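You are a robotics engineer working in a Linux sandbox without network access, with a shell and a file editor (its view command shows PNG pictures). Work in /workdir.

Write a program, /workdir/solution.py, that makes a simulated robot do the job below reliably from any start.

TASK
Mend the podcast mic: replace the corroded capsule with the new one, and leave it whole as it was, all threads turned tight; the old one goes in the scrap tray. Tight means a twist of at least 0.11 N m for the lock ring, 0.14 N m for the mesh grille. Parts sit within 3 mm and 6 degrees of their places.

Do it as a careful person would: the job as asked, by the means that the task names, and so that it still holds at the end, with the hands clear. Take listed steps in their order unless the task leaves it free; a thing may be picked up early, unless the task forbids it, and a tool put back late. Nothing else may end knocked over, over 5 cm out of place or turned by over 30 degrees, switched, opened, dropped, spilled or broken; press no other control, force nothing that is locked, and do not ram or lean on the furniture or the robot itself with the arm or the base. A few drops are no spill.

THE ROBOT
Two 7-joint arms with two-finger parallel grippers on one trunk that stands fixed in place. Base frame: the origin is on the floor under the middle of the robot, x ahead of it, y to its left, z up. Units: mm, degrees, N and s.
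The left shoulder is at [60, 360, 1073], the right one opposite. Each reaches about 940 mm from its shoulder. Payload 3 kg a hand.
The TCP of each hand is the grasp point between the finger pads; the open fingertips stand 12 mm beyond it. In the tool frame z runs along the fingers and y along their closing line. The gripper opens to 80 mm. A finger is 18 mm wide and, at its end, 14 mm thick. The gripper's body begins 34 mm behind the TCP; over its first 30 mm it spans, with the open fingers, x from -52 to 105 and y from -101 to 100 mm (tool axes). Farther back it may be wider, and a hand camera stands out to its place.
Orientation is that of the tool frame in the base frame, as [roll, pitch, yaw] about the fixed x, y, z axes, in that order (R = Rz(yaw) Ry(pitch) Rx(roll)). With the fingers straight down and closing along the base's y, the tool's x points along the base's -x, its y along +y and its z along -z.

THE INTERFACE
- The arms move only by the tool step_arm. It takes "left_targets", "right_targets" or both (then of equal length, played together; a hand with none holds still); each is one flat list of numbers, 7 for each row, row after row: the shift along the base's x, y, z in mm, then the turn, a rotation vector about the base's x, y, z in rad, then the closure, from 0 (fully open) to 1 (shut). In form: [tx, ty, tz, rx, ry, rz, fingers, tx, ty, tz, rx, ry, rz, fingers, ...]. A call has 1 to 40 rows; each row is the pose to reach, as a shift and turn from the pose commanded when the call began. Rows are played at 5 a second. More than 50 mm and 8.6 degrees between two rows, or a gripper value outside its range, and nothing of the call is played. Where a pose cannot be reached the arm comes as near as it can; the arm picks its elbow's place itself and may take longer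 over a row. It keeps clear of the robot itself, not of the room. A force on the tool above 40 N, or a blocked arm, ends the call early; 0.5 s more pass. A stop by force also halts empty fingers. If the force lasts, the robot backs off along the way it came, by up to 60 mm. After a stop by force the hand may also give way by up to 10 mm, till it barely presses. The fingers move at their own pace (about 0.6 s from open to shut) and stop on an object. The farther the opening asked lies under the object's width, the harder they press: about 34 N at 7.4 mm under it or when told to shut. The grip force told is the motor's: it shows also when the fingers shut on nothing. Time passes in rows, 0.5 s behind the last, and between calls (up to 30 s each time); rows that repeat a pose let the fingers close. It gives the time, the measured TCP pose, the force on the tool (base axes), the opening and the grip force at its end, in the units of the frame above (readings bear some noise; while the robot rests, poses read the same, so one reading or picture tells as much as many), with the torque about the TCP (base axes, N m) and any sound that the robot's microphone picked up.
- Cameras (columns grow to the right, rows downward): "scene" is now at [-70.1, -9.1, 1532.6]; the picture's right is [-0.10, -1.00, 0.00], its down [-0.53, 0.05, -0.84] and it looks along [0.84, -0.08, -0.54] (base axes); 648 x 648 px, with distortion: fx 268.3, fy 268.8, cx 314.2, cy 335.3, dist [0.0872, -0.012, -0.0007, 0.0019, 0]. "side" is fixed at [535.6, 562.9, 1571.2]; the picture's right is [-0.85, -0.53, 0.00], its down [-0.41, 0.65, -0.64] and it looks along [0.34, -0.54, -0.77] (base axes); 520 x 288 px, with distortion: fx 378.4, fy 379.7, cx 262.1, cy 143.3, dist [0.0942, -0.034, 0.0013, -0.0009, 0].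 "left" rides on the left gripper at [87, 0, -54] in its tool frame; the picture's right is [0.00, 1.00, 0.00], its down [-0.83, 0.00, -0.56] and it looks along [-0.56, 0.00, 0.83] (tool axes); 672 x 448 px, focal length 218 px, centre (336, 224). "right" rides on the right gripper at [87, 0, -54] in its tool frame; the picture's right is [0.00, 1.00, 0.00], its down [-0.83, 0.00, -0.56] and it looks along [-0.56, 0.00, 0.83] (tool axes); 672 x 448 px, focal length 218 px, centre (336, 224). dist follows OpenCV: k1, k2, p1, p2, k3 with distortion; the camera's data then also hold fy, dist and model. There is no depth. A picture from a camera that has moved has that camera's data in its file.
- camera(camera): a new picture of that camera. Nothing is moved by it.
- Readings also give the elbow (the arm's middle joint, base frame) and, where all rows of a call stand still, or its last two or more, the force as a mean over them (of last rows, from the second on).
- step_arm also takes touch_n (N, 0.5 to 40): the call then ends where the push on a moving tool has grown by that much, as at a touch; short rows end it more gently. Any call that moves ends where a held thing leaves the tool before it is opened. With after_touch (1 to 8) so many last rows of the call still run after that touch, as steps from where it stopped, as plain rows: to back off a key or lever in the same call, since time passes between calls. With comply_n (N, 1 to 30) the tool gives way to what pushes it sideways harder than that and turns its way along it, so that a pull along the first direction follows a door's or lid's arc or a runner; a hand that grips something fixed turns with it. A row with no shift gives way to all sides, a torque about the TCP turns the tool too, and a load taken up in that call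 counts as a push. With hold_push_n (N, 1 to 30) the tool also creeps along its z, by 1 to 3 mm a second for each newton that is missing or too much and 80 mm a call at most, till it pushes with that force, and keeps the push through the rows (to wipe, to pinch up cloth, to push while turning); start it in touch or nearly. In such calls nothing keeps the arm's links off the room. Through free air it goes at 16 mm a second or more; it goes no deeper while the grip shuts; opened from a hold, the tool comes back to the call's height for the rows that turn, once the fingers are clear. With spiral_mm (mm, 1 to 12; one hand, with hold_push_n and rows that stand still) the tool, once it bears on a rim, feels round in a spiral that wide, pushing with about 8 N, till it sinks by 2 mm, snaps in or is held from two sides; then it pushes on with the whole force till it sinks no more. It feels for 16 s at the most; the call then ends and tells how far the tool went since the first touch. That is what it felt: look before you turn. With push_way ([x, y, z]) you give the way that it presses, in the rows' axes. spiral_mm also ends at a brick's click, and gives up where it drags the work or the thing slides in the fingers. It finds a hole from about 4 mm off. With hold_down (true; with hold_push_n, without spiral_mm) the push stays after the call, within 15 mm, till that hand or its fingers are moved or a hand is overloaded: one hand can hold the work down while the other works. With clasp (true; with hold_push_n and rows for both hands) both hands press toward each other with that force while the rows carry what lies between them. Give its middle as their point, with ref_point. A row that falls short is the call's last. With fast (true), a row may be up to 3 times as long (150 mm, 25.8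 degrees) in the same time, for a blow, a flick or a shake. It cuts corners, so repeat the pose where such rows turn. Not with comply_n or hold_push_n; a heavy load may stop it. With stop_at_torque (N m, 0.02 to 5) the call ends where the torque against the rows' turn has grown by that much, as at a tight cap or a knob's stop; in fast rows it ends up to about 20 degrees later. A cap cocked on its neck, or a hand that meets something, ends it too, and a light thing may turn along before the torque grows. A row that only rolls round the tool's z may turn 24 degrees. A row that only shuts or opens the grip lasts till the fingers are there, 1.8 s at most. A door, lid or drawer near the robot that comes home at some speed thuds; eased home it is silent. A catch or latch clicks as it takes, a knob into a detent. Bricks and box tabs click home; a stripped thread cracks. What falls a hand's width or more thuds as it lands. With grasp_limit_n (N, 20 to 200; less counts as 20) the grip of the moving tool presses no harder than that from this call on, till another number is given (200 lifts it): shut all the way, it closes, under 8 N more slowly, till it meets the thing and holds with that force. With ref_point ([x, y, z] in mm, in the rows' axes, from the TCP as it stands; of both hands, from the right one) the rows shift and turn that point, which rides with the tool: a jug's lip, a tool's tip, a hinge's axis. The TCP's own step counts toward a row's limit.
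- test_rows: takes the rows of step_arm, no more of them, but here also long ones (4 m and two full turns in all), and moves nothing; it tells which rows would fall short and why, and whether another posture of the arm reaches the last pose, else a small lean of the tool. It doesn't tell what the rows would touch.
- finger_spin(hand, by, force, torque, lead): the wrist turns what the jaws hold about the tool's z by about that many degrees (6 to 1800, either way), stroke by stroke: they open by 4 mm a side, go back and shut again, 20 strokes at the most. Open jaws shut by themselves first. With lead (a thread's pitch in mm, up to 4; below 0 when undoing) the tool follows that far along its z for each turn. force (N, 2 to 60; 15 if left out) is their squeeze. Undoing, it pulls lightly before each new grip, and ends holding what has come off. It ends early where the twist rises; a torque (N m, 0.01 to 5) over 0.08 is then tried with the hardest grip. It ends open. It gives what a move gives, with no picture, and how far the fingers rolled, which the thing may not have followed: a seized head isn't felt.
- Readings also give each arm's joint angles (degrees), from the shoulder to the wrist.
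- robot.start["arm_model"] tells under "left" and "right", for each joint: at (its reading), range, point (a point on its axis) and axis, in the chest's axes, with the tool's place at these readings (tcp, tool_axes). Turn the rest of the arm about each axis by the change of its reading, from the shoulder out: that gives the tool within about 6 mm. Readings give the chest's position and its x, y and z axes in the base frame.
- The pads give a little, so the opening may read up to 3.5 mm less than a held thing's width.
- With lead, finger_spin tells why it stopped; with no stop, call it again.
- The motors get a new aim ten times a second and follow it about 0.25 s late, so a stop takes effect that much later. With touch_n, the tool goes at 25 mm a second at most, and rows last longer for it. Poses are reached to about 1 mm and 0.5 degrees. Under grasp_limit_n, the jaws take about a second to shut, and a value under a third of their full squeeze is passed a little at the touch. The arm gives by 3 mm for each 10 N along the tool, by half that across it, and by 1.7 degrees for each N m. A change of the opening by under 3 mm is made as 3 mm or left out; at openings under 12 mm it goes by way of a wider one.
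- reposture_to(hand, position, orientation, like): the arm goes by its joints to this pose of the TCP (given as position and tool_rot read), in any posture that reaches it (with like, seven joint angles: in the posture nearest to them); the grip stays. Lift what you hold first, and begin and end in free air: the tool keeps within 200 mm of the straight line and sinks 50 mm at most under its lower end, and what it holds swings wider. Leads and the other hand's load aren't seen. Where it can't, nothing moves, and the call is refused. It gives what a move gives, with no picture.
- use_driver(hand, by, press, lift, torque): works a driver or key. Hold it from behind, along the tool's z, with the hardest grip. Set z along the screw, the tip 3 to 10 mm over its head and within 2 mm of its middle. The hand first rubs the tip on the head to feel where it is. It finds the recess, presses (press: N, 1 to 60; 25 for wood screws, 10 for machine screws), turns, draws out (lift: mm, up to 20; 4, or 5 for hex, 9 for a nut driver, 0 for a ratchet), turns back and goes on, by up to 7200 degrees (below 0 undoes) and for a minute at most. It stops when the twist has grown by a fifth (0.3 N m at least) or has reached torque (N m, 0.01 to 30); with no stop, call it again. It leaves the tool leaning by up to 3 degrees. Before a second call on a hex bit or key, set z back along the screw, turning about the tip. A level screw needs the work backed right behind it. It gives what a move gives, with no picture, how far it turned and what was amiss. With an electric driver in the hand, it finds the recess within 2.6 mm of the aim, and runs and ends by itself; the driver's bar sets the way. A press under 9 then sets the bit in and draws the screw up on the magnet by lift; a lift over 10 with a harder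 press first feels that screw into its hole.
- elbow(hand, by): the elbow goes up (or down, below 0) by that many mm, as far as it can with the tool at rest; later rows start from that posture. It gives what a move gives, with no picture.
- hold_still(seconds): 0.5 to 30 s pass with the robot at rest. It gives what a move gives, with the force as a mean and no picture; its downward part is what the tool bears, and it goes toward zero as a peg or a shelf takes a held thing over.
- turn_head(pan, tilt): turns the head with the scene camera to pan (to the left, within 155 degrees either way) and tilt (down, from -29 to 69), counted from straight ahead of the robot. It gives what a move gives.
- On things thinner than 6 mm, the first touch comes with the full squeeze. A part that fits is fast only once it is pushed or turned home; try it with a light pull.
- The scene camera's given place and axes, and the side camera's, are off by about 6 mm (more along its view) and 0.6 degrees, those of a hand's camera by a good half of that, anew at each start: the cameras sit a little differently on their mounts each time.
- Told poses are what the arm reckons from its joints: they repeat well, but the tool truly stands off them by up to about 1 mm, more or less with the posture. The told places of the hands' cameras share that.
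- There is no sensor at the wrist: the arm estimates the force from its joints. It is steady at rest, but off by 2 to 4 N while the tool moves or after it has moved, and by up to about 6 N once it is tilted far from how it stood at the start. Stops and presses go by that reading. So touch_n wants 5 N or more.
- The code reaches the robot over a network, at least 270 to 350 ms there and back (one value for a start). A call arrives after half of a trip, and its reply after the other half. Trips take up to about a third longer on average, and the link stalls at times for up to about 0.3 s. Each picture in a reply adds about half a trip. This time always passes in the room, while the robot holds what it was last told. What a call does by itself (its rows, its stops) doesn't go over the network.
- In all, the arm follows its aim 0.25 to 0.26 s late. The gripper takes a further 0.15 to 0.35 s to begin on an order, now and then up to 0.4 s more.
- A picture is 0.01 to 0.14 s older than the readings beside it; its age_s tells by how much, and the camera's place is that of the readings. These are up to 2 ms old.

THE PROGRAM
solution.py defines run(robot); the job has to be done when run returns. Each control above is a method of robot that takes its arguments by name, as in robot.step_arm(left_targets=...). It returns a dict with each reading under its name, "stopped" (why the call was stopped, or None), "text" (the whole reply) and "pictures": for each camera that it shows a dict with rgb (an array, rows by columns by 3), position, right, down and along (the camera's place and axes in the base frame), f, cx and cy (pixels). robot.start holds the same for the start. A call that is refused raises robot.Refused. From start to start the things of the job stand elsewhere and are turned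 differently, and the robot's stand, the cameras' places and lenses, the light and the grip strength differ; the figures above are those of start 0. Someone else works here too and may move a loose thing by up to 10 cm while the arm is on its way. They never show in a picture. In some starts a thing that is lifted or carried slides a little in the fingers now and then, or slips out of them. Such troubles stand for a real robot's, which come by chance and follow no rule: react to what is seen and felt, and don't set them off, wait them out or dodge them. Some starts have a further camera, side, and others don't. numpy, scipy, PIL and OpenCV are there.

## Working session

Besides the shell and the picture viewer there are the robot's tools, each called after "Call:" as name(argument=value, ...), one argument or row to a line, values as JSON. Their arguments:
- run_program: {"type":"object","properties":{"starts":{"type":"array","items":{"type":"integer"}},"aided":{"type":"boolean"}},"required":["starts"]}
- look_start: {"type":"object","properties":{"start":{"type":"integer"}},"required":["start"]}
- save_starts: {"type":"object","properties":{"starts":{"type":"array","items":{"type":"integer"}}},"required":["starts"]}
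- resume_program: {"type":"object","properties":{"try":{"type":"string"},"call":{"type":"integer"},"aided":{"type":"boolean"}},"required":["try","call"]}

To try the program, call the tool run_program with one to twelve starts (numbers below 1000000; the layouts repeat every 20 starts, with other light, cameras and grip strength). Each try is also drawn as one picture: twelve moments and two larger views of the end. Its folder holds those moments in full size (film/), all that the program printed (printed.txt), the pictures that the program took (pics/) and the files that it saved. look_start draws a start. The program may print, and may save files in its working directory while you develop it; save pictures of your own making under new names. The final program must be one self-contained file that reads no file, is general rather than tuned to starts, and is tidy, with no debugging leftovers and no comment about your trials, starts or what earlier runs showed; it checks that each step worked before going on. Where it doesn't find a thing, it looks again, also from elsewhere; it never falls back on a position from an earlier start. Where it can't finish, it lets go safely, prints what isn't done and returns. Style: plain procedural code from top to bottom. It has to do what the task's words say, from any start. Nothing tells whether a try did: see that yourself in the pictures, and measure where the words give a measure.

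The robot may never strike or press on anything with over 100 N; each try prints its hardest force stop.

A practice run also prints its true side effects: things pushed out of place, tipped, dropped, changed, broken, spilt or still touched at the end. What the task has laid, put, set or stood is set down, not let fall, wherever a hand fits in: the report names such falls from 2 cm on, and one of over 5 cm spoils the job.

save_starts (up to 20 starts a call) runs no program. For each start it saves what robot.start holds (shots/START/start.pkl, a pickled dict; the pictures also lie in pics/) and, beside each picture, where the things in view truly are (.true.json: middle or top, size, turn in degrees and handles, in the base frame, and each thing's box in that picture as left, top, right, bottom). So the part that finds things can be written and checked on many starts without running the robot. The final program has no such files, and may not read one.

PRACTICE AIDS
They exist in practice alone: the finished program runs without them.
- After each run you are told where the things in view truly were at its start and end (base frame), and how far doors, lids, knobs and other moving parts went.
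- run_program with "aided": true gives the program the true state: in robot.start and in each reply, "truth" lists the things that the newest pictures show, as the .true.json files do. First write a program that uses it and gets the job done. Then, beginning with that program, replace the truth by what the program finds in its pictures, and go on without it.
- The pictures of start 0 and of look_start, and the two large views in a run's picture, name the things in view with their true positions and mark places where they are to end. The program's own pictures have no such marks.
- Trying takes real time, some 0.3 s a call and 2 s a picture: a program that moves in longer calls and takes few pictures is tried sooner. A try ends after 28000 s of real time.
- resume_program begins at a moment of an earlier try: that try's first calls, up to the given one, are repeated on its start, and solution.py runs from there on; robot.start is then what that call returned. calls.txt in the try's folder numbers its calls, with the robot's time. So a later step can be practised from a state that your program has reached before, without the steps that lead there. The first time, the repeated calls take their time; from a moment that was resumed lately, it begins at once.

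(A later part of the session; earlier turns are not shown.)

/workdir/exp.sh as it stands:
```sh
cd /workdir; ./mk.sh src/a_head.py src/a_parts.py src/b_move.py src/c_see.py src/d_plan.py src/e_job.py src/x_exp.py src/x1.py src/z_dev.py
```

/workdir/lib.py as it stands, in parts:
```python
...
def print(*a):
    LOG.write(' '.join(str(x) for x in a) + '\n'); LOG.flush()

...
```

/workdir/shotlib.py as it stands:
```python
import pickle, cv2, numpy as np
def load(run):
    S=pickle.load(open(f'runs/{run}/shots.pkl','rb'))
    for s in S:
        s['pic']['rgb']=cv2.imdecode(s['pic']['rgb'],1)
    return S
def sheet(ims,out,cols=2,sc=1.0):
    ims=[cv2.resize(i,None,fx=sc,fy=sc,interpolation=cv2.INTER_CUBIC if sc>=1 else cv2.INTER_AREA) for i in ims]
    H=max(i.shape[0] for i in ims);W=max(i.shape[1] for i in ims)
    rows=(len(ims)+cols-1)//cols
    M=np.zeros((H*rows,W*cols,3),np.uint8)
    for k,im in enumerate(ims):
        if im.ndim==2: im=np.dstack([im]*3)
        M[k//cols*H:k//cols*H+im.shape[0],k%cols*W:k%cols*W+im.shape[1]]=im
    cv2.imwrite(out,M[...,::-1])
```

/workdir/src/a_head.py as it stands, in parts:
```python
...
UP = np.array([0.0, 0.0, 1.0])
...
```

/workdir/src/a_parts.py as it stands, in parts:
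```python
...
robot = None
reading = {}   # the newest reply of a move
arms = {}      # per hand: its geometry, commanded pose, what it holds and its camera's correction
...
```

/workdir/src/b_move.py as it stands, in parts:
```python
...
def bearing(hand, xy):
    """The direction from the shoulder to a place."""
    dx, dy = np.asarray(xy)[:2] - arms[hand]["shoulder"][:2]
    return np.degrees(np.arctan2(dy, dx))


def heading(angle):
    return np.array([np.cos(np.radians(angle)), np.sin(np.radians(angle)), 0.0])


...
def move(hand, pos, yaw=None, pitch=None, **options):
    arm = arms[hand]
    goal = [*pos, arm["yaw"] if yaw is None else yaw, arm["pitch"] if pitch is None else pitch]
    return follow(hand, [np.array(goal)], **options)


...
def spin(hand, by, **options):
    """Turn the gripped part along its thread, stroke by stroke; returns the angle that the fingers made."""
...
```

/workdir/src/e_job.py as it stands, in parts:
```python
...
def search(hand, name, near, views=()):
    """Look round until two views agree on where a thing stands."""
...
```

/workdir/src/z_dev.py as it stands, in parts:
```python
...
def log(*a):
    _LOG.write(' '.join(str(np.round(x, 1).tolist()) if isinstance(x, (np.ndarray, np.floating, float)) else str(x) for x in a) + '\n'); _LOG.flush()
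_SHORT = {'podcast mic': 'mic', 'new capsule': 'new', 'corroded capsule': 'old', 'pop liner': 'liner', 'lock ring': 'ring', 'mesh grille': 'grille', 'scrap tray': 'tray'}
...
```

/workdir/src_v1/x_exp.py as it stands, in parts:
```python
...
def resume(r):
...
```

```bash
cd /workdir; grep -E '^#2(0[4-9]|1[0-9]|2[0-6]) ' runs/033_start11/log.txt | sed -E "s/\{'hand.*\} //" | cut -c1-200; python3 - <<'E'
from shotlib import *
S=load('033_start11')
print([(s['call'],[t['yaw'] for t in s['truth'] if t['name']=='podcast mic']) for s in S if s['call']>190])
S=load('033_start13')
sheet([S[i]['pic']['rgb'][::-1,::-1][60:330,180:490] for i in (55,56,57)],'pics/a.png',3,1.3)
E
```

```text
#204 602.0 spin<screw_tight<make_fast l [767.2, 73.0, 800.1] [179.9, 0.3, 17.3] F [0.3, 0.9, 0.4] Mz -0.1 gap 54.5 0.0 j 23 64 -130 ['fingers rolled: 1040.0', 'strokes: 7']
#205 603.5 jaws<let_go<screw_tight l [767.2, 73.0, 800.1] [179.9, 0.3, 17.3] F [0.2, 0.9, 0.5] Mz -0.1 gap 49.3 0.0 j 23 64 -130  
#206 605.1 rise<let_go<screw_tight l [767.1, 73.1, 845.1] [179.9, -0.1, 17.3] F [1.1, 1.4, -0.3] Mz -0.0 gap 49.3 0.1 j 24 66 -130  
#207 606.3 travel<grasp<screw_tight l [766.9, 72.5, 857.7] [179.9, -0.2, 17.3] F [1.4, 1.7, -0.4] Mz -0.1 gap 49.3 0.0 j 24 67 -130  
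#208 611.1 travel<grasp<screw_tight l [767.5, 72.9, 858.0] [-179.9, -0.1, 158.1] F [0.9, 1.3, 0.6] Mz -0.1 gap 49.3 0.1 j 1 67 0  
#209 612.4 jaws<grasp<screw_tight l [767.6, 73.0, 858.1] [-179.9, -0.1, 157.9] F [0.5, 1.1, 0.2] Mz -0.1 gap 61.5 0.0 j 1 67 0  
#210 cam51 l in_place<grasp 
#211 614.3 grasp<screw_tight<make_fast l [767.2, 73.1, 824.7] [-179.9, -0.1, 157.9] F [0.5, 0.9, 0.4] Mz -0.0 gap 61.5 0.0 j 1 66 0  
#212 616.2 rise<lower<grasp l [767.2, 73.2, 803.3] [-179.9, -0.1, 157.9] F [0.7, 1.0, 0.9] Mz 0.0 gap 61.5 0.0 j 1 65 0 {'touch_n': 10} 
#213 cam52 l grasp<screw_tight 
#214 617.9 settle<grasp<screw_tight l [767.2, 73.2, 803.3] [-179.9, -0.1, 157.9] F [0.8, 0.8, 0.9] Mz 0.0 gap 61.5 0.0 j 1 65 0  
#215 620.1 jaws<grip<grasp l [767.3, 73.3, 803.4] [-179.9, -0.1, 157.9] F [1.1, 0.6, 0.8] Mz 0.0 gap 36.2 28.2 j 1 65 0 {'grasp_limit_n': 30.0} 
#216 621.8 rise<screw_tight<make_fast l [767.4, 73.3, 803.3] [-179.9, 0.1, 157.9] F [-4.5, 3.2, 11.1] Mz 0.0 gap 36.2 27.8 j 1 65 0  
#217 635.6 spin<screw_tight<make_fast l [767.5, 72.9, 802.5] [-179.7, -0.3, 144.3] F [0.5, 0.9, -0.6] Mz -0.0 gap 55.4 0.1 j 4 65 -11 ['fingers rolled: 31.0', 'strokes: 2', 'stopped: the twist at the 
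#218 637.4 jaws<grip<screw_tight l [767.4, 72.9, 802.6] [-179.7, -0.3, 144.3] F [0.4, 1.0, -0.6] Mz -0.0 gap 36.2 27.9 j 4 65 -11 {'grasp_limit_n': 30.0} 
#219 639.1 rise<screw_tight<make_fast l [767.5, 72.9, 802.4] [180.0, 0.2, 144.4] F [-3.3, 4.2, 9.9] Mz 0.0 gap 36.2 27.7 j 4 66 -11  
#220 654.3 spin<screw_tight<make_fast l [766.6, 73.3, 801.8] [-179.9, 0.2, 134.0] F [0.9, 1.3, -0.5] Mz -0.1 gap 55.4 0.0 j 6 66 -21 ['fingers rolled: 37.0', 'strokes: 2', 'stopped: the twist at the w
#221 656.3 jaws<grip<screw_tight l [766.6, 73.4, 801.8] [-179.9, 0.2, 134.0] F [0.9, 1.3, -0.5] Mz -0.1 gap 35.4 28.3 j 6 66 -21 {'grasp_limit_n': 30.0} 
#222 658.0 rise<screw_tight<make_fast l [766.6, 73.3, 801.8] [-179.8, 0.2, 134.1] F [-4.2, 3.6, 10.0] Mz -0.0 gap 35.4 27.9 j 6 66 -21  
#223 670.3 spin<screw_tight<make_fast l [766.3, 73.5, 801.3] [-179.7, -0.1, 126.3] F [1.0, 1.0, 0.1] Mz -0.0 gap 54.5 0.0 j 7 66 -28 ['fingers rolled: 2.0', 'strokes: 2', 'stopped: the twist at the wr
#224 671.7 jaws<let_go<screw_tight l [766.3, 73.5, 801.3] [-179.7, -0.1, 126.3] F [1.1, 1.0, 0.0] Mz -0.0 gap 49.6 0.1 j 7 66 -28  
#225 673.3 rise<let_go<screw_tight l [766.1, 73.4, 846.0] [179.9, 0.1, 126.3] F [1.0, 1.2, -0.6] Mz -0.1 gap 49.6 0.0 j 7 68 -28  
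#226 cam53 l make_fast 
[(191, [-76.0]), (195, [-76.0]), (199, [-76.0]), (210, [-76.0]), (213, [-76.0]), (226, [-106.0]), (230, [-106.0]), (232, [-106.0]), (235, [-106.0]), (238, [-106.0]), (242, [-106.0]), (249, [-106.0]), (252, [-106.0]), (254, [-106.0]), (257, [-106.0]), (260, [-106.0]), (263, [-106.0]), (274, [-106.0]), (277, [-106.0]), (287, [-110.0]), (288, [-110.0])]
```

View /workdir/pics/a.png

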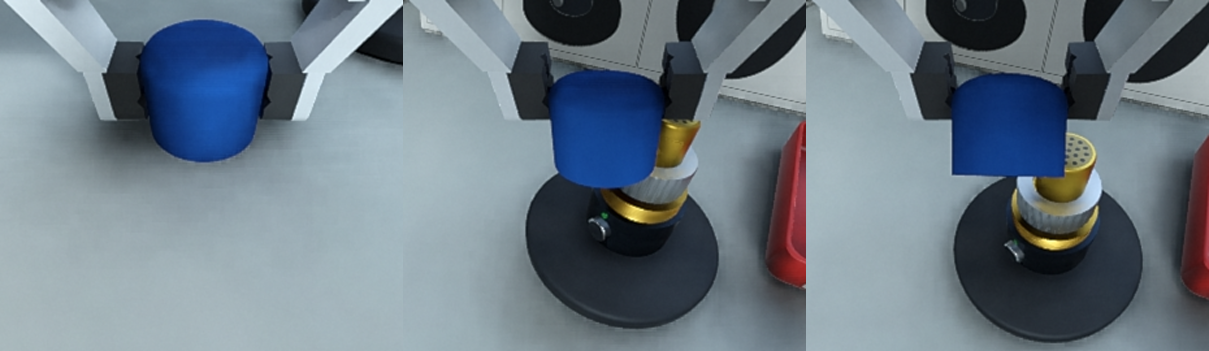

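```bash
cd /workdir; cat > t4.py <<'E'
import pickle,glob,re,sys
for d in sorted(glob.glob('runs/03[23]_*')):
    S=pickle.load(open(d+'/shots.pkl','rb')); y=None; o=[]
    for s in S:
        for t in s['truth']:
            if t['name']=='podcast mic':
                if y is not None and abs((t['yaw']-y+180)%360-180)>2: o.append('%s/%d:%+d'%(s['by'][2][:7] if s['by'][1]=='mic_lifted' else s['by'][1][:7],len(s['stack']),(t['yaw']-y+180)%360-180))
                y=t['yaw']
    sp=[];py=None
    for l in open(d+'/log.txt'):
        m=re.match(r'#\d+ [\d.]+ (\S+) (\w) \[.*?\] \[\S+ \S+ (\S+)\].* j \S+ \S+ (\S+) ',l)
        if m:
            yaw=float(m.group(3))
            if "'by': 80" in l: sp.append('%s(%d,j%s)'%(re.search(r'rolled: (\d+)',l).group(1),(py-yaw+180)%360-180,pj))
            py=yaw; pj=m.group(4)
    print(d[5:],' '.join(o),'|',' '.join(sp))
E
python3 t4.py
```

```text
032_start2  | 
032_start4 make_fa/2:-9 | 41(3,j0) 8(12,j-2) 2(7,j-13) 21(35,j1) 2(2,j-31)
032_start5 unscrew/4:+22 make_fa/2:-8 make_fa/4:-3 | 42(4,j2) 8(13,j-1) 1(6,j-13) 21(32,j2) 2(4,j-26)
032_start7 unscrew/4:+16 unscrew/2:+3 make_fa/2:-9 | 48(17,j1) 2(5,j17) 22(32,j1) 1(3,j32)
033_start10 make_fa/4:-8 | 32(11,j0) 2(6,j-9) 21(33,j0) 1(0,j-29)
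033_start11 make_fa/2:-30 make_fa/4:-4 | 31(13,j0) 37(10,j-11) 2(7,j-21) 32(8,j1) 1(2,j-6)
033_start12  | 
033_start13 make_fa/2:-10 seat/2:+3 seat/2:-4 | 38(4,j2) 2(5,j6)
033_start14 unscrew/4:+32 make_fa/2:-13 in_plac/4:-4 | 31(12,j0) 2(3,j-10) 22(34,j0) 2(3,j-30)
033_start15 make_fa/2:-10 | 32(14,j0) 2(8,j-13) 22(33,j0) 1(0,j-30)
033_start2 unscrew/2:+4 make_fa/2:-13 | 31(12,j0) 0(1,j-10) 21(32,j1) 2(3,j-28)
033_start3  | 32(11,j4) 2(6,j-6) 22(34,j3) 1(4,j-27)
033_start8 make_fa/2:-6 | 32(12,j1) 12(14,j-10) 2(7,j-24) 22(34,j0) 2(4,j-32)
033_start9  | 31(9,j1) 2(2,j-7) 22(30,j1) 1(1,j-26)
```

```bash
cd /workdir; for s in 033_start14 032_start5 033_start15 033_start3; do grep -m5 -E 'grip<grasp|<unscrew<|rise<unscrew| unscrew l|spin<unscrew' <(grep -E 'jaws<grip|rise<unscrew| unscrew [lr]|spin<unscrew' runs/$s/log.txt) | sed -E "s/\{'hand.*\} //" | cut -c1-170; echo; done
```

```text
#35 81.2 jaws<grip<grasp l [778.9, 138.4, 835.3] [180.0, -0.1, 162.9] F [0.0, 1.6, -0.1] Mz -0.0 gap 46.8 29.7 j 6 71 3 {'grasp_limit_n': 30.0} 
#36 83.0 rise<unscrew l [779.0, 138.3, 835.2] [-180.0, 0.1, 162.7] F [-6.7, 3.6, 13.2] Mz -0.1 gap 46.7 29.3 j 6 71 2  
#37 84.8 unscrew l [779.4, 138.3, 834.7] [-179.7, 0.3, -167.0] F [-6.5, 2.8, 12.1] Mz 0.0 gap 46.7 30.6 j 1 72 30  
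#38 86.7 rise<unscrew l [779.4, 138.3, 834.7] [-179.7, 0.2, -167.1] F [-0.2, 0.9, -0.9] Mz 0.0 gap 46.7 29.9 j 1 72 30  
#39 148.0 spin<unscrew l [778.9, 138.2, 836.7] [179.7, -0.1, -166.3] F [-0.1, 1.9, 0.9] Mz -0.1 gap 70.5 0.0 j 0 71 30 ['fingers rolled: -720.0', 'strokes: 5']

#35 83.1 jaws<grip<grasp l [730.2, 110.1, 836.3] [-179.8, 0.2, 159.6] F [1.0, -3.9, 1.7] Mz 0.2 gap 46.9 28.0 j 8 85 4 {'grasp_limit_n': 30.0} 
#36 84.9 rise<unscrew l [730.4, 110.2, 836.1] [-179.9, 0.5, 159.5] F [-5.8, -1.1, 16.0] Mz 0.2 gap 46.9 28.4 j 8 85 4  
#37 86.8 unscrew l [730.8, 110.1, 835.4] [-179.9, 0.3, -170.4] F [-4.5, -1.2, 13.8] Mz 0.1 gap 47.2 29.5 j 2 85 31  
#38 88.7 rise<unscrew l [730.8, 110.1, 835.5] [-179.8, 0.4, -170.5] F [4.6, -4.2, 1.8] Mz 0.1 gap 47.2 28.6 j 2 85 31  
#39 153.0 spin<unscrew l [731.3, 109.9, 837.6] [179.8, 0.0, -170.4] F [0.8, -0.6, 0.3] Mz 0.0 gap 71.0 0.0 j 0 85 30 ['fingers rolled: -720.0', 'strokes: 6']

#35 78.1 jaws<grip<grasp l [811.8, 206.1, 835.9] [179.9, 0.0, 168.5] F [-2.4, 0.5, 1.1] Mz 0.1 gap 46.9 29.2 j 5 64 2 {'grasp_limit_n': 30.0} 
#36 79.9 rise<unscrew l [811.9, 206.0, 835.8] [179.9, 0.1, 168.5] F [-9.5, 2.2, 14.1] Mz 0.1 gap 46.9 29.7 j 5 64 2  
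#37 81.7 unscrew l [812.1, 206.0, 835.7] [179.8, 0.2, -161.9] F [-9.0, 2.6, 12.1] Mz 0.0 gap 46.9 30.4 j 0 64 30  
#38 83.5 rise<unscrew l [812.1, 206.0, 835.7] [179.8, 0.2, -161.9] F [-2.7, 1.1, -1.2] Mz 0.0 gap 46.9 29.9 j 0 64 30  
#39 144.8 spin<unscrew l [811.9, 206.1, 837.8] [-180.0, 0.1, -162.0] F [0.3, -0.8, -1.0] Mz 0.0 gap 70.9 0.1 j -1 65 28 ['fingers rolled: -720.0', 'strokes: 5']

#35 77.0 jaws<grip<grasp l [677.9, 37.9, 836.9] [179.9, -0.3, 152.5] F [-0.2, 1.0, 1.7] Mz 0.1 gap 46.4 26.7 j 12 90 6 {'grasp_limit_n': 30.0} 
#36 78.8 rise<unscrew l [678.1, 37.8, 836.7] [179.8, -0.1, 152.9] F [-7.2, 4.1, 16.3] Mz 0.3 gap 46.2 26.4 j 12 90 7  
#37 80.6 unscrew l [678.9, 37.7, 836.1] [179.9, 0.3, -177.9] F [-3.9, 2.5, 16.0] Mz 0.0 gap 46.2 26.2 j 6 91 33  
#38 82.5 rise<unscrew l [678.8, 37.7, 836.1] [-180.0, 0.2, -177.8] F [2.8, -1.5, 2.0] Mz 0.0 gap 46.2 26.0 j 6 91 33  
#39 148.3 spin<unscrew l [678.0, 37.9, 837.9] [-179.8, -0.3, -176.9] F [0.3, -0.9, 0.7] Mz -0.1 gap 70.1 0.0 j 3 91 32 ['fingers rolled: -720.0', 'strokes: 6']
```

```bash
cd /workdir; cat > src/x1.py <<'E'

def run(r):
    resume(r); h='left'; part='grille'
    arms[h]['opening']=0; arms[h]['pitch']=0.0
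    def st(tag):
        rr = robot.camera(camera=h)
        T={_SHORT[t['name']]:t for t in rr['truth'] if t['name'] in _SHORT}
        log('   ', tag, 'yaw', reading[h+'_tool_rot'][2], 'M', reading[h+'_moment'], 'F', reading[h+'_ft_force'], 'gap', reading[h+'_finger_gap'], 'mic', T['mic']['yaw'], T['mic']['centre'], 'gr', T[part]['yaw'], 'rel', (T[part]['yaw']-T['mic']['yaw'])%360)
    st('start')
    p0=arms[h]['pos'].copy(); out=heading(bearing(h,p0))
    for depth,inw in ((0,0),(8,0),(8,1.5),(8,2.5),(12,3)):
        move(h,p0-depth*UP-inw*out,step=2); st((depth,inw))
        for k in range(2):
            move(h, arms[h]['pos'], arms[h]['yaw']+7); st(k)
E
./exp.sh
```

```text
(no output)
```

Call:
resume_program(
  try="033_start14",
  call=35,
  aided=true,
)

```text
start 14: the program ran to its end; ended at 106 s after 31 calls; force stops 0; side effects: pod grille is still touched; picture: runs/034_start14/film.png
truly, at the start (base frame, mm): podcast mic middle [779.0, 139.0, 768.0], turned -99.0 degrees; new capsule middle [736.0, 260.0, 757.0], turned -8.0 degrees; pop liner middle [779.0, 139.0, 816.0], turned -99.0 degrees; lock ring middle [779.0, 139.0, 795.0], turned -99.0 degrees; mesh grille middle [779.0, 139.0, 808.0], turned -99.0 degrees; pod scrap top [810.0, -30.0, 744.0], turned -90.0 degrees; pink keycap middle [700.0, 462.0, 746.0], turned -90.0 degrees; cream keycap middle [675.0, 510.0, 746.0], turned -90.0 degrees; pink keycap middle [725.0, 510.0, 746.0], turned -90.0 degrees; cream keycap middle [750.0, 462.0, 746.0], turned -90.0 degrees; black knob middle [670.0, 615.0, 748.0], turned -90.0 degrees; cream keycap middle [775.0, 510.0, 746.0], turned -90.0 degrees; cream keycap middle [800.0, 462.0, 746.0], turned -90.0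 degrees
truly, at the end (base frame, mm): podcast mic middle [779.0, 139.0, 768.0], turned -99.0 degrees; new capsule middle [736.0, 260.0, 757.0], turned -8.0 degrees; pop liner middle [779.0, 139.0, 816.0], turned -99.0 degrees; lock ring middle [779.0, 139.0, 795.0], turned -99.0 degrees; mesh grille middle [779.0, 139.0, 808.0], turned -27.0 degrees; pod scrap top [810.0, -30.0, 744.0], turned -90.0 degrees; scrap tray middle [810.0, -30.0, 754.0], turned -90.0 degrees; microphone leaflet middle [1022.0, 154.0, 873.0], turned -91.0 degrees; cream keycap middle [750.0, 462.0, 746.0], turned -90.0 degrees; pink keycap middle [700.0, 462.0, 746.0], turned -90.0 degrees; pink keycap middle [725.0, 510.0, 746.0], turned -90.0 degrees; cream keycap middle [675.0, 510.0, 746.0], turned -90.0 degrees
```

```bash
cd /workdir; grep '^  ' runs/034_start14/log.txt | cut -c1-200
```

```text
    start yaw 162.9 M [-0.22, 0.03, -0.03] F [0.0, 1.6, -0.1] gap 46.8 mic -99.0 [779.0, 139.0, 768.0] gr -99.0 rel 0.0
    (0, 0) yaw 162.9 M [-0.22, 0.02, -0.04] F [-0.1, 1.5, -0.2] gap 46.8 mic -99.0 [779.0, 139.0, 768.0] gr -99.0 rel 0.0
    0 yaw 169.4 M [-0.23, 0.17, -0.23] F [0.8, 2.4, 0.6] gap 46.8 mic -99.0 [779.0, 139.0, 768.0] gr -93.0 rel 6.0
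    1 yaw 176.6 M [-0.03, -0.04, -0.09] F [-0.6, -0.1, 2.2] gap 46.8 mic -99.0 [779.0, 139.0, 768.0] gr -86.0 rel 13.0
    (8, 0) yaw 176.7 M [-0.05, 0.0, -0.14] F [-7.2, 2.8, 15.6] gap 46.7 mic -99.0 [779.0, 139.0, 768.0] gr -86.0 rel 13.0
    0 yaw -176.1 M [-0.21, 0.03, -0.05] F [-6.2, 4.1, 15.3] gap 46.8 mic -99.0 [779.0, 139.0, 768.0] gr -78.0 rel 21.0
    1 yaw -169.1 M [-0.05, 0.12, -0.02] F [-5.7, 3.4, 12.6] gap 46.7 mic -99.0 [779.0, 139.0, 768.0] gr -71.0 rel 28.0
    (8, 1.5) yaw -169.2 M [0.0, 0.12, -0.03] F [-1.3, 0.6, 10.4] gap 46.7 mic -99.0 [779.0, 139.0, 768.0] gr -71.0 rel 28.0
    0 yaw -162.2 M [-0.09, -0.01, -0.01] F [0.9, 0.9, 9.9] gap 46.7 mic -99.0 [779.0, 139.0, 768.0] gr -64.0 rel 35.0
    1 yaw -155.2 M [0.0, -0.23, 0.01] F [-0.9, -0.2, 9.9] gap 46.7 mic -99.0 [779.0, 139.0, 768.0] gr -57.0 rel 42.0
    (8, 2.5) yaw -155.2 M [0.0, -0.23, -0.01] F [-0.9, -0.3, 9.9] gap 46.5 mic -99.0 [779.0, 139.0, 768.0] gr -57.0 rel 42.0
    0 yaw -148.3 M [0.06, 0.22, -0.05] F [5.4, 0.4, 12.1] gap 46.5 mic -99.0 [779.0, 139.0, 768.0] gr -49.0 rel 50.0
    1 yaw -141.2 M [0.06, 0.04, -0.01] F [4.9, -1.2, 10.9] gap 46.5 mic -99.0 [779.0, 139.0, 768.0] gr -42.0 rel 57.0
    (12, 3) yaw -141.3 M [-0.03, 0.01, -0.02] F [1.0, 0.3, 17.7] gap 46.5 mic -99.0 [779.0, 139.0, 768.0] gr -42.0 rel 57.0
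    0 yaw -134.3 M [-0.29, -0.15, -0.12] F [-0.8, 2.1, 16.2] gap 46.5 mic -99.0 [779.0, 139.0, 768.0] gr -34.0 rel 65.0
    1 yaw -127.1 M [-0.04, 0.14, 0.01] F [1.2, 1.4, 15.7] gap 46.5 mic -99.0 [779.0, 139.0, 768.0] gr -27.0 rel 72.0
```

```bash
cd /workdir; cat > src/x1.py <<'E'

def run(r):
    resume(r); h='left'; part='grille'
    arms[h]['opening']=0; arms[h]['pitch']=0.0
    def st(tag):
        rr = robot.camera(camera=h)
        T={_SHORT[t['name']]:t for t in rr['truth'] if t['name'] in _SHORT}
        log('   ', tag, 'yaw', reading[h+'_tool_rot'][2], 'M', reading[h+'_moment'], 'F', reading[h+'_ft_force'], 'gap', reading[h+'_finger_gap'], 'mic', T['mic']['yaw'], T['mic']['centre'], 'gr', T[part]['yaw'], 'rel', (T[part]['yaw']-T['mic']['yaw'])%360)
    st('start')
    for k in range(4):
        a=spin(h,-360); st((a,reading['stopped']))
        if reading['stopped']: break
E
./exp.sh
```

```text
(no output)
```

Call:
resume_program(
  try="033_start14",
  call=38,
  aided=true,
)

```text
start 14: the program ran to its end; ended at 211 s after 9 calls; force stops 0; side effects: pod grille is still touched; picture: runs/035_start14/film.png
truly, at the start (base frame, mm): podcast mic middle [779.0, 139.0, 768.0], turned -99.0 degrees; new capsule middle [736.0, 260.0, 757.0], turned -8.0 degrees; pop liner middle [779.0, 139.0, 816.0], turned -99.0 degrees; lock ring middle [779.0, 139.0, 795.0], turned -99.0 degrees; mesh grille middle [779.0, 139.0, 808.0], turned -99.0 degrees; pod scrap top [810.0, -30.0, 744.0], turned -90.0 degrees; pink keycap middle [700.0, 462.0, 746.0], turned -90.0 degrees; cream keycap middle [675.0, 510.0, 746.0], turned -90.0 degrees; pink keycap middle [725.0, 510.0, 746.0], turned -90.0 degrees; cream keycap middle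 [750.0, 462.0, 746.0], turned -90.0 degrees; black knob middle [670.0, 615.0, 748.0], turned -90.0 degrees; cream keycap middle [775.0, 510.0, 746.0], turned -90.0 degrees; cream keycap middle [800.0, 462.0, 746.0], turned -90.0 degrees
truly, at the end (base frame, mm): podcast mic middle [779.0, 139.0, 768.0], turned -99.0 degrees; new capsule middle [736.0, 260.0, 757.0], turned -8.0 degrees; pop liner middle [779.0, 139.0, 816.0], turned -99.0 degrees; lock ring middle [779.0, 139.0, 795.0], turned -99.0 degrees; mesh grille middle [779.0, 138.0, 816.0], turned -165.0 degrees; pod scrap top [810.0, -30.0, 744.0], turned -90.0 degrees; scrap tray middle [810.0, -30.0, 754.0], turned -90.0 degrees; microphone leaflet middle [1022.0, 154.0, 873.0], turned -91.0 degrees; cream keycap middle [800.0, 462.0, 746.0], turned -90.0 degrees; cream keycap middle [750.0, 462.0, 746.0], turned -90.0 degrees; pink keycap middle [700.0, 462.0, 746.0], turned -90.0 degrees; cream keycap middle [775.0, 510.0, 746.0], turned -90.0 degrees; teal keycap middle [825.0, 510.0, 746.0], turned -90.0 degrees; pink keycap middle [725.0, 510.0, 746.0], turned -90.0 degrees; cream keycap middle [675.0, 510.0, 746.0], turned -90.0 degrees
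```

```bash
cd /workdir; grep '^  ' runs/035_start14/log.txt | cut -c1-200
```

```text
    start yaw -167.1 M [-0.12, 0.01, 0.04] F [-0.2, 0.9, -0.9] gap 46.7 mic -99.0 [779.0, 139.0, 768.0] gr -69.0 rel 30.0
    (360.0, None) yaw -167.0 M [-0.22, 0.02, 0.06] F [-0.7, 0.7, -1.4] gap 70.5 mic -99.0 [779.0, 139.0, 768.0] gr -68.0 rel 31.0
    (360.0, None) yaw -166.5 M [0.0, 0.28, 0.01] F [2.0, 0.0, -0.8] gap 70.5 mic -99.0 [779.0, 139.0, 768.0] gr -67.0 rel 32.0
    (360.0, None) yaw -166.3 M [-0.14, 0.17, 0.06] F [-0.1, 2.0, 0.8] gap 70.5 mic -99.0 [779.0, 139.0, 768.0] gr -65.0 rel 34.0
    (260.0, 'it has come off its thread and is still held') yaw -86.3 M [-0.09, 0.22, -0.06] F [1.2, -0.4, -0.3] gap 46.4 mic -99.0 [779.0, 139.0, 768.0] gr -165.0 rel 294.0
```

```bash
cd /workdir; for s in 033_start14 032_start5 032_start7 033_start15 033_start3 033_start9 033_start10; do grep -E 'spin<unscrew' runs/$s/log.txt | head -2| sed -E "s/\{'hand.*\} //" | cut -c34-210; done; cat > src/x1.py <<'E'

def run(r):
    resume(r); h='left'; part='grille'
    arms[h]['opening']=0; arms[h]['pitch']=0.0
    def st(tag):
        rr = robot.camera(camera=h)
        T={_SHORT[t['name']]:t for t in rr['truth'] if t['name'] in _SHORT}
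        log('   ', tag, 'yaw', reading[h+'_tool_rot'][2], 'M', reading[h+'_moment'], 'F', reading[h+'_ft_force'], 'gap', reading[h+'_finger_gap'], 'mic', T['mic']['yaw'], T['mic']['centre'], 'gr', T[part]['yaw'], 'rel', (T[part]['yaw']-T['mic']['yaw'])%360)
    st('start')
    for k in range(4):
        a=spin(h,-720); st((a,reading['stopped']))
        if reading['stopped']: break
E
./exp.sh
```

```text
138.2, 836.7] [179.7, -0.1, -166.3] F [-0.1, 1.9, 0.9] Mz -0.1 gap 70.5 0.0 j 0 71 30 ['fingers rolled: -720.0', 'strokes: 5']
138.5, 843.3] [179.7, -0.2, -86.3] F [1.1, 0.6, 0.7] Mz 0.0 gap 47.2 30.8 j -14 71 103 ['fingers rolled: -680.0', 'strokes: 6', 'stopped: it has come off its thread and is still
109.9, 837.6] [179.8, 0.0, -170.4] F [0.8, -0.6, 0.3] Mz 0.0 gap 71.0 0.0 j 0 85 30 ['fingers rolled: -720.0', 'strokes: 6']
111.7, 843.7] [180.0, 0.0, -79.8] F [0.8, -1.6, -0.2] Mz 0.0 gap 46.2 29.9 j -16 85 112 ['fingers rolled: -690.0', 'strokes: 7', 'stopped: it has come off its thread and is stil
-110.3, 837.0] [179.8, -0.2, -131.4] F [0.9, -1.5, -1.6] Mz 0.0 gap 71.0 0.1 j 6 58 -27 ['fingers rolled: -720.0', 'strokes: 6']
-114.8, 843.9] [179.7, 0.3, 38.6] F [0.9, -2.2, -2.2] Mz 0.1 gap 46.2 28.5 j 31 59 -188 ['fingers rolled: -590.0', 'strokes: 6', 'stopped: it has come off its thread and is stil
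206.1, 837.8] [-180.0, 0.1, -162.0] F [0.3, -0.8, -1.0] Mz 0.0 gap 70.9 0.1 j -1 65 28 ['fingers rolled: -720.0', 'strokes: 5']
205.5, 844.2] [179.9, -0.1, -81.7] F [-0.6, -0.4, -1.7] Mz -0.2 gap 46.9 29.8 j -15 64 103 ['fingers rolled: -440.0', 'strokes: 3', 'stopped: it has come off its thread and is s
37.9, 837.9] [-179.8, -0.3, -176.9] F [0.3, -0.9, 0.7] Mz -0.1 gap 70.1 0.0 j 3 91 32 ['fingers rolled: -720.0', 'strokes: 6']
37.7, 843.6] [-180.0, -0.4, -86.8] F [-0.7, -0.6, -1.1] Mz -0.0 gap 46.2 27.9 j -13 91 113 ['fingers rolled: -450.0', 'strokes: 4', 'stopped: it has come off its thread and is s
3.7, 835.3] [-179.7, -0.5, -177.1] F [0.4, -0.1, -1.2] Mz 0.2 gap 70.1 0.0 j 1 61 30 ['fingers rolled: -720.0', 'strokes: 5']
2.6, 842.3] [-179.5, -0.3, -96.4] F [0.3, -0.2, -1.2] Mz 0.1 gap 46.1 28.0 j -11 63 106 ['fingers rolled: -440.0', 'strokes: 3', 'stopped: it has come off its thread and is stil
224.0, 836.7] [-179.9, 0.1, -160.5] F [-1.1, -0.2, -1.6] Mz -0.1 gap 70.0 0.0 j -1 80 29 ['fingers rolled: -720.0', 'strokes: 5']
224.2, 843.3] [-179.8, -0.2, -80.6] F [0.6, -1.3, -2.3] Mz -0.3 gap 46.0 32.3 j -16 80 102 ['fingers rolled: -440.0', 'strokes: 3', 'stopped: it has come off its thread and is s
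```

Call:
resume_program(
  try="033_start14",
  call=39,
  aided=true,
)

```text
start 14: the program ran to its end; ended at 258 s after 5 calls; force stops 0; side effects: pod grille is still touched; picture: runs/036_start14/film.png
truly, at the start (base frame, mm): podcast mic middle [779.0, 139.0, 768.0], turned -99.0 degrees; new capsule middle [736.0, 260.0, 757.0], turned -8.0 degrees; pop liner middle [779.0, 139.0, 816.0], turned -99.0 degrees; lock ring middle [779.0, 139.0, 795.0], turned -99.0 degrees; mesh grille middle [779.0, 139.0, 808.0], turned -99.0 degrees; pod scrap top [810.0, -30.0, 744.0], turned -90.0 degrees; pink keycap middle [700.0, 462.0, 746.0], turned -90.0 degrees; cream keycap middle [675.0, 510.0, 746.0], turned -90.0 degrees; pink keycap middle [725.0, 510.0, 746.0], turned -90.0 degrees; cream keycap middle [750.0, 462.0, 746.0], turned -90.0 degrees; black knob middle [670.0, 615.0, 748.0], turned -90.0 degrees; cream keycap middle [775.0, 510.0, 746.0], turned -90.0 degrees; cream keycap middle [800.0, 462.0, 746.0], turned -90.0 degrees
truly, at the end (base frame, mm): podcast mic middle [780.0, 141.0, 768.0], turned -24.0 degrees; new capsule middle [736.0, 260.0, 757.0], turned -8.0 degrees; pop liner middle [778.0, 142.0, 816.0], turned -25.0 degrees; lock ring middle [780.0, 141.0, 795.0], turned -24.0 degrees; mesh grille middle [779.0, 141.0, 816.0], turned -76.0 degrees; pod scrap top [810.0, -30.0, 744.0], turned -90.0 degrees; scrap tray middle [810.0, -30.0, 754.0], turned -90.0 degrees; microphone leaflet middle [1022.0, 154.0, 873.0], turned -91.0 degrees; cream keycap middle [800.0, 462.0, 746.0], turned -90.0 degrees; cream keycap middle [750.0, 462.0, 746.0], turned -90.0 degrees; pink keycap middle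 [700.0, 462.0, 746.0], turned -90.0 degrees; cream keycap middle [775.0, 510.0, 746.0], turned -90.0 degrees; teal keycap middle [825.0, 510.0, 746.0], turned -90.0 degrees; pink keycap middle [725.0, 510.0, 746.0], turned -90.0 degrees; cream keycap middle [675.0, 510.0, 746.0], turned -90.0 degrees
```

```bash
cd /workdir; grep '^  ' runs/036_start14/log.txt | cut -c1-200
```

```text
    start yaw -166.3 M [-0.21, 0.12, -0.08] F [-0.1, 1.9, 0.9] gap 70.5 mic -99.0 [779.0, 139.0, 768.0] gr -67.0 rel 32.0
    (680.0, None) yaw -86.5 M [-0.07, 0.19, -0.07] F [1.0, 0.9, 0.2] gap 70.2 mic -69.0 [779.0, 140.0, 768.0] gr -114.0 rel 315.0
    (420.0, 'it has come off its thread and is still held') yaw -86.5 M [0.0, 0.12, -0.04] F [-0.4, 0.6, 0.9] gap 46.4 mic -24.0 [780.0, 141.0, 768.0] gr -76.0 rel 308.0
```

```bash
cd /workdir; ls; wc -l src/*.py; cat dev.sh exp.sh mk.sh; cat src/a_head.py src/a_parts.py src/b_move.py
```

```text
L
LL
__pycache__
dev.sh
e1.py
e2.py
exp.sh
lib.py
mk.sh
mont.py
pics
rs.py
runs
shotlib.py
shots
solution.py
src
src_v1
start0
summ.py
t1.py
t2.py
t3.py
t4.py
v.py
vt.py
   18 src/a_head.py
   51 src/a_parts.py
  155 src/b_move.py
  246 src/c_see.py
  158 src/d_plan.py
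  461 src/e_job.py
   12 src/x1.py
   26 src/x_collect.py
   12 src/x_exp.py
   62 src/z_dev.py
 1201 total
cd /workdir; ./mk.sh src/a_head.py src/a_parts.py src/b_move.py src/c_see.py src/d_plan.py src/e_job.py src/z_dev.py
cd /workdir; ./mk.sh src/a_head.py src/a_parts.py src/b_move.py src/c_see.py src/d_plan.py src/e_job.py src/x_exp.py src/x1.py src/z_dev.py
#!/bin/bash
cd /workdir; cat "$@" > solution.py; python3 -m py_compile solution.py
"""Replace the corroded capsule of a podcast mic.

The mic is taken apart from the top (grille, pop liner, lock ring, capsule) and
put together again in the reverse order. Lengths are in mm, angles in degrees.
"""
import cv2
import numpy as np
from scipy import ndimage
from scipy.optimize import least_squares
from scipy.spatial.transform import Rotation

HANDS = ("left", "right")
DOWN = Rotation.from_euler("y", 180, degrees=True)
UP = np.array([0.0, 0.0, 1.0])
UPRIGHT = np.eye(3)
CELL = 5.0
CELLS = np.stack(np.meshgrid(np.arange(300, 1200, CELL), np.arange(-700, 850, CELL), indexing="ij"), axis=-1)

GRIP = 30.0
TIGHT = 0.2
THREAD_TURN, THREAD_PITCH = 1080.0, 1.0
TRAY_SIZE, TRAY_HEIGHT, TRAY_FLOOR = np.array([100.0, 120.0]), 28.0, 4.0

# Each thing is round, and heights count from its foot.
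#   shape: cylinders (radius, from, to)
#   rims:  circles (radius, height, +1 on a top face or -1 on a bottom face, whether all of it shows as an edge)
#   skin:  a colour and the band that has it (radius, from, to)
#   seat:  the height of its foot on the mic; grip: the TCP's height on it; gap: the opening that holds it
#   faint: the least contrast of its edges; sure: the likeness from which it counts as seen
CAPSULE = dict(shape=[(11, 12, 34), (13.5, 10, 12), (9, 0, 10)],
               rims=[(9, 0, -1, False), (13.5, 10, -1, False), (10.5, 34, 1, False)],
               radius=13.5, height=34, seat=46, grip=28, gap=21.9, faint=0.04, sure=0.3)
PARTS = {
    "mic": dict(label="mic", shape=[(55, 2.5, 9.5), (24, 10, 98)], rims=[(55, 2.5, -1, False), (55, 9.5, 1, False)],
                skin=("black", 42, 10, 10), radius=55, height=12, faint=0.06, sure=0.3),
    "grille": dict(label="mesh grille", shape=[(23.5, 0, 58)], rims=[(24, 0, -1, False), (23, 58, 1, True)],
                   skin=("silver", 23, 10, 50), radius=24, height=60, seat=38, grip=58.5, gap=46.2,
                   faint=0.02, sure=0.25),
    "liner": dict(label="pop liner", shape=[(18.5, 0, 27)], rims=[(18.5, 0, -1, False), (18, 27.5, 1, False)],
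                  skin=("blue", 18.5, 8, 26), radius=18.5, height=28, seat=62, grip=19, gap=36.8,
                  faint=0.04, sure=0.3),
    "ring": dict(label="lock ring", shape=[(18.4, 0, 14)],
                 rims=[(18.4, 0, -1, False), (18.4, 14, 1, True), (11.6, 14, 1, True)],
                 skin=("silver", 15, 14, 14), radius=18.5, height=14, seat=48, grip=14.5, gap=35.4,
                 faint=0.025, sure=0.3),
    "old": dict(CAPSULE, label="corroded capsule", skin=("brown", 11, 15, 30)),
    "new": dict(CAPSULE, label="new capsule", skin=("gold", 11, 15, 30)),
}
THREADED = ("ring", "grille")
MENDED = ["new", "ring", "liner", "grille"]

robot = None
reading = {}   # the newest reply of a move
arms = {}      # per hand: its geometry, commanded pose, what it holds and its camera's correction
world = {}     # the desk's height and map, the tray, the parts that are on the mic
things = {}    # the foot of each thing that stands on the desk


class Trouble(Exception):
    """A step did not work and cannot be put right."""


class Slipped(Trouble):
    """A part is not where the hand held or left it."""


class Moved(Trouble):
    """A thing is no longer where the plan needs it."""


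# ---------------------------------------------------------------- moving

def tool(yaw, pitch=0.0):
    """Fingers down with the camera looking along yaw, then tipped that way by pitch."""
    return Rotation.from_euler("yz", [-pitch, yaw], degrees=True) * DOWN


def measured(hand):
    return (np.array(reading[hand + "_position"], float),
            Rotation.from_euler("xyz", reading[hand + "_tool_rot"], degrees=True))


def take_measured_pose(hand):
    arm = arms[hand]
    arm["pos"], arm["rot"] = measured(hand)
    axes = arm["rot"].as_matrix()
    yaw = np.degrees(np.arctan2(-axes[0, 1], axes[1, 1]))
    arm["yaw"] += (yaw - arm["yaw"] + 180) % 360 - 180
    arm["pitch"] = np.degrees(np.arcsin(-axes[2, 0]))


def set_up_arms():
    reading.update(robot.start)
    chest = np.array(reading["chest position"], float)
    for hand in HANDS:
        model = robot.start["arm_model"][hand]
        point, axis = np.array(model["point"]), np.array(model["axis"])
        to_tcp = np.array(model["tcp"]) - point[5]
        drop = abs(to_tcp @ axis[6])
        arms[hand] = dict(
            shoulder=chest + point[0], drop=drop, offset=np.sqrt(to_tcp @ to_tcp - drop ** 2),
            span=np.linalg.norm(point[3] - point[1]) + np.linalg.norm(point[5] - point[3]),
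            sense=np.sign(axis[6][2]), roll=np.sort(np.sign(axis[6][2]) * np.array(model["range"][6])),
            yaw=0.0, opening=80.0, held=None, lens=np.zeros(6), calibrated=False)
        take_measured_pose(hand)


def slack(hand, pos, rot):
    """How much farther the arm could stretch with its tool at this pose."""
    arm = arms[hand]
    along = rot.apply(UP)
    out = pos - arm["drop"] * along - arm["shoulder"]
    axial = out @ along
    return arm["span"] - np.hypot(axial, np.linalg.norm(out - axial * along) - arm["offset"])


def bearing(hand, xy):
    """The direction from the shoulder to a place."""
    dx, dy = np.asarray(xy)[:2] - arms[hand]["shoulder"][:2]
    return np.degrees(np.arctan2(dy, dx))


def heading(angle):
    return np.array([np.cos(np.radians(angle)), np.sin(np.radians(angle)), 0.0])


def within_reach(hand, pos, rot, spare=8.0):
    """The position, drawn toward the shoulder as far as is needed to reach it."""
    pos = np.array(pos, float)
    for _ in range(20):
        short = spare - slack(hand, pos, rot)
        if short < 0.05:
            break
        pos -= short * heading(bearing(hand, pos))
    return pos


def play(hand, rows, **options):
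    """Play rows of (shift, turn, opening); returns whether they ran to their end."""
    flat = [float(v) for shift, turn, opening in rows for v in (*shift, *turn, 1 - opening / 80)]
    reading.update(robot.step_arm(**{hand + "_targets": flat}, **options))
    held = arms[hand]["held"]
    if held and ("left the tool" in str(reading["stopped"]) or not gripping(hand, held)):
        arms[hand]["held"] = None
        take_measured_pose(hand)
        raise Slipped(f"the {PARTS[held]['label']} slipped out of the fingers", hand, held)
    return not reading["stopped"] and "out of reach" not in reading["text"]


def gripping(hand, name):
    return abs(reading[hand + "_finger_gap"] - PARTS[name]["gap"]) < 4


def pose_of(hand):
    return np.array([*arms[hand]["pos"], arms[hand]["yaw"], arms[hand]["pitch"]])


def follow(hand, poses, step=40.0, **options):
    """Go through poses of (x, y, z, yaw, pitch) in straight lines; returns whether nothing stopped the tool."""
    arm = arms[hand]
    path = [pose_of(hand)]
    for pose in poses:
        way = pose - path[-1]
        count = int(max(np.linalg.norm(way[:3]) / step, np.hypot(*way[3:]) / 7.5)) + 1
        path += list(np.linspace(path[-1], pose, count + 1)[1:])
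    for first in range(1, len(path), 20):
        rows = []
        for pose in path[first:first + 20]:
            rot = tool(*pose[3:])
            pos = within_reach(hand, pose[:3], rot, 5.0)
            rows.append((pos - arm["pos"], (rot * arm["rot"].inv()).as_rotvec(), arm["opening"]))
        if not play(hand, rows, **options):
            take_measured_pose(hand)
            return False
        arm.update(pos=pos, rot=rot, yaw=pose[3], pitch=pose[4])
    return True


def move(hand, pos, yaw=None, pitch=None, **options):
    arm = arms[hand]
    goal = [*pos, arm["yaw"] if yaw is None else yaw, arm["pitch"] if pitch is None else pitch]
    return follow(hand, [np.array(goal)], **options)


def rise(hand, by, **options):
    return move(hand, arms[hand]["pos"] + by * UP, **options)


def settle(hand, pos, yaw=None, pitch=None):
    """Make a short move, then take out what the arm falls short by."""
    move(hand, pos, yaw, pitch)
    miss = (pos - measured(hand)[0]) * [1, 1, 0]
    if 0.7 < np.linalg.norm(miss) < 3:
        move(hand, arms[hand]["pos"] + 0.7 * miss)


def lower(hand, by, speed=8.0, force=6.0):
    """Go down by so much at the most; returns whether the tool touched something."""
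    arm = arms[hand]
    before = {key: arm[key] for key in ("pos", "rot", "yaw", "pitch")}
    if rise(hand, -by, step=speed / 5, touch_n=force):
        return False
    if "row's line" in str(reading["stopped"]):
        arm.update(before, pos=np.array([*before["pos"][:2], arm["pos"][2]]))
    return True


def spin(hand, by, **options):
    """Turn the gripped part along its thread, stroke by stroke; returns the angle that the fingers made."""
    arm = arms[hand]
    joint = reading[hand + "_joint angles"][6]
    reading.update(robot.finger_spin(hand=hand, by=by, force=GRIP, lead=np.sign(by) * THREAD_PITCH, **options))
    arm["yaw"] += arm["sense"] * (reading[hand + "_joint angles"][6] - joint)
    take_measured_pose(hand)
    arm["pitch"] = 0.0
    if "still held" not in str(reading["stopped"]):
        arm.update(held=None, opening=reading[hand + "_finger_gap"])
    return abs(float(reading["fingers rolled"]))


def jaws(hand, opening, force=None):
    """Open to a width, or shut (0) with a force."""
    arms[hand].update(opening=opening, held=None)
    play(hand, [(0 * UP, 0 * UP, opening)], **({} if force is None else {"grasp_limit_n": force}))
```

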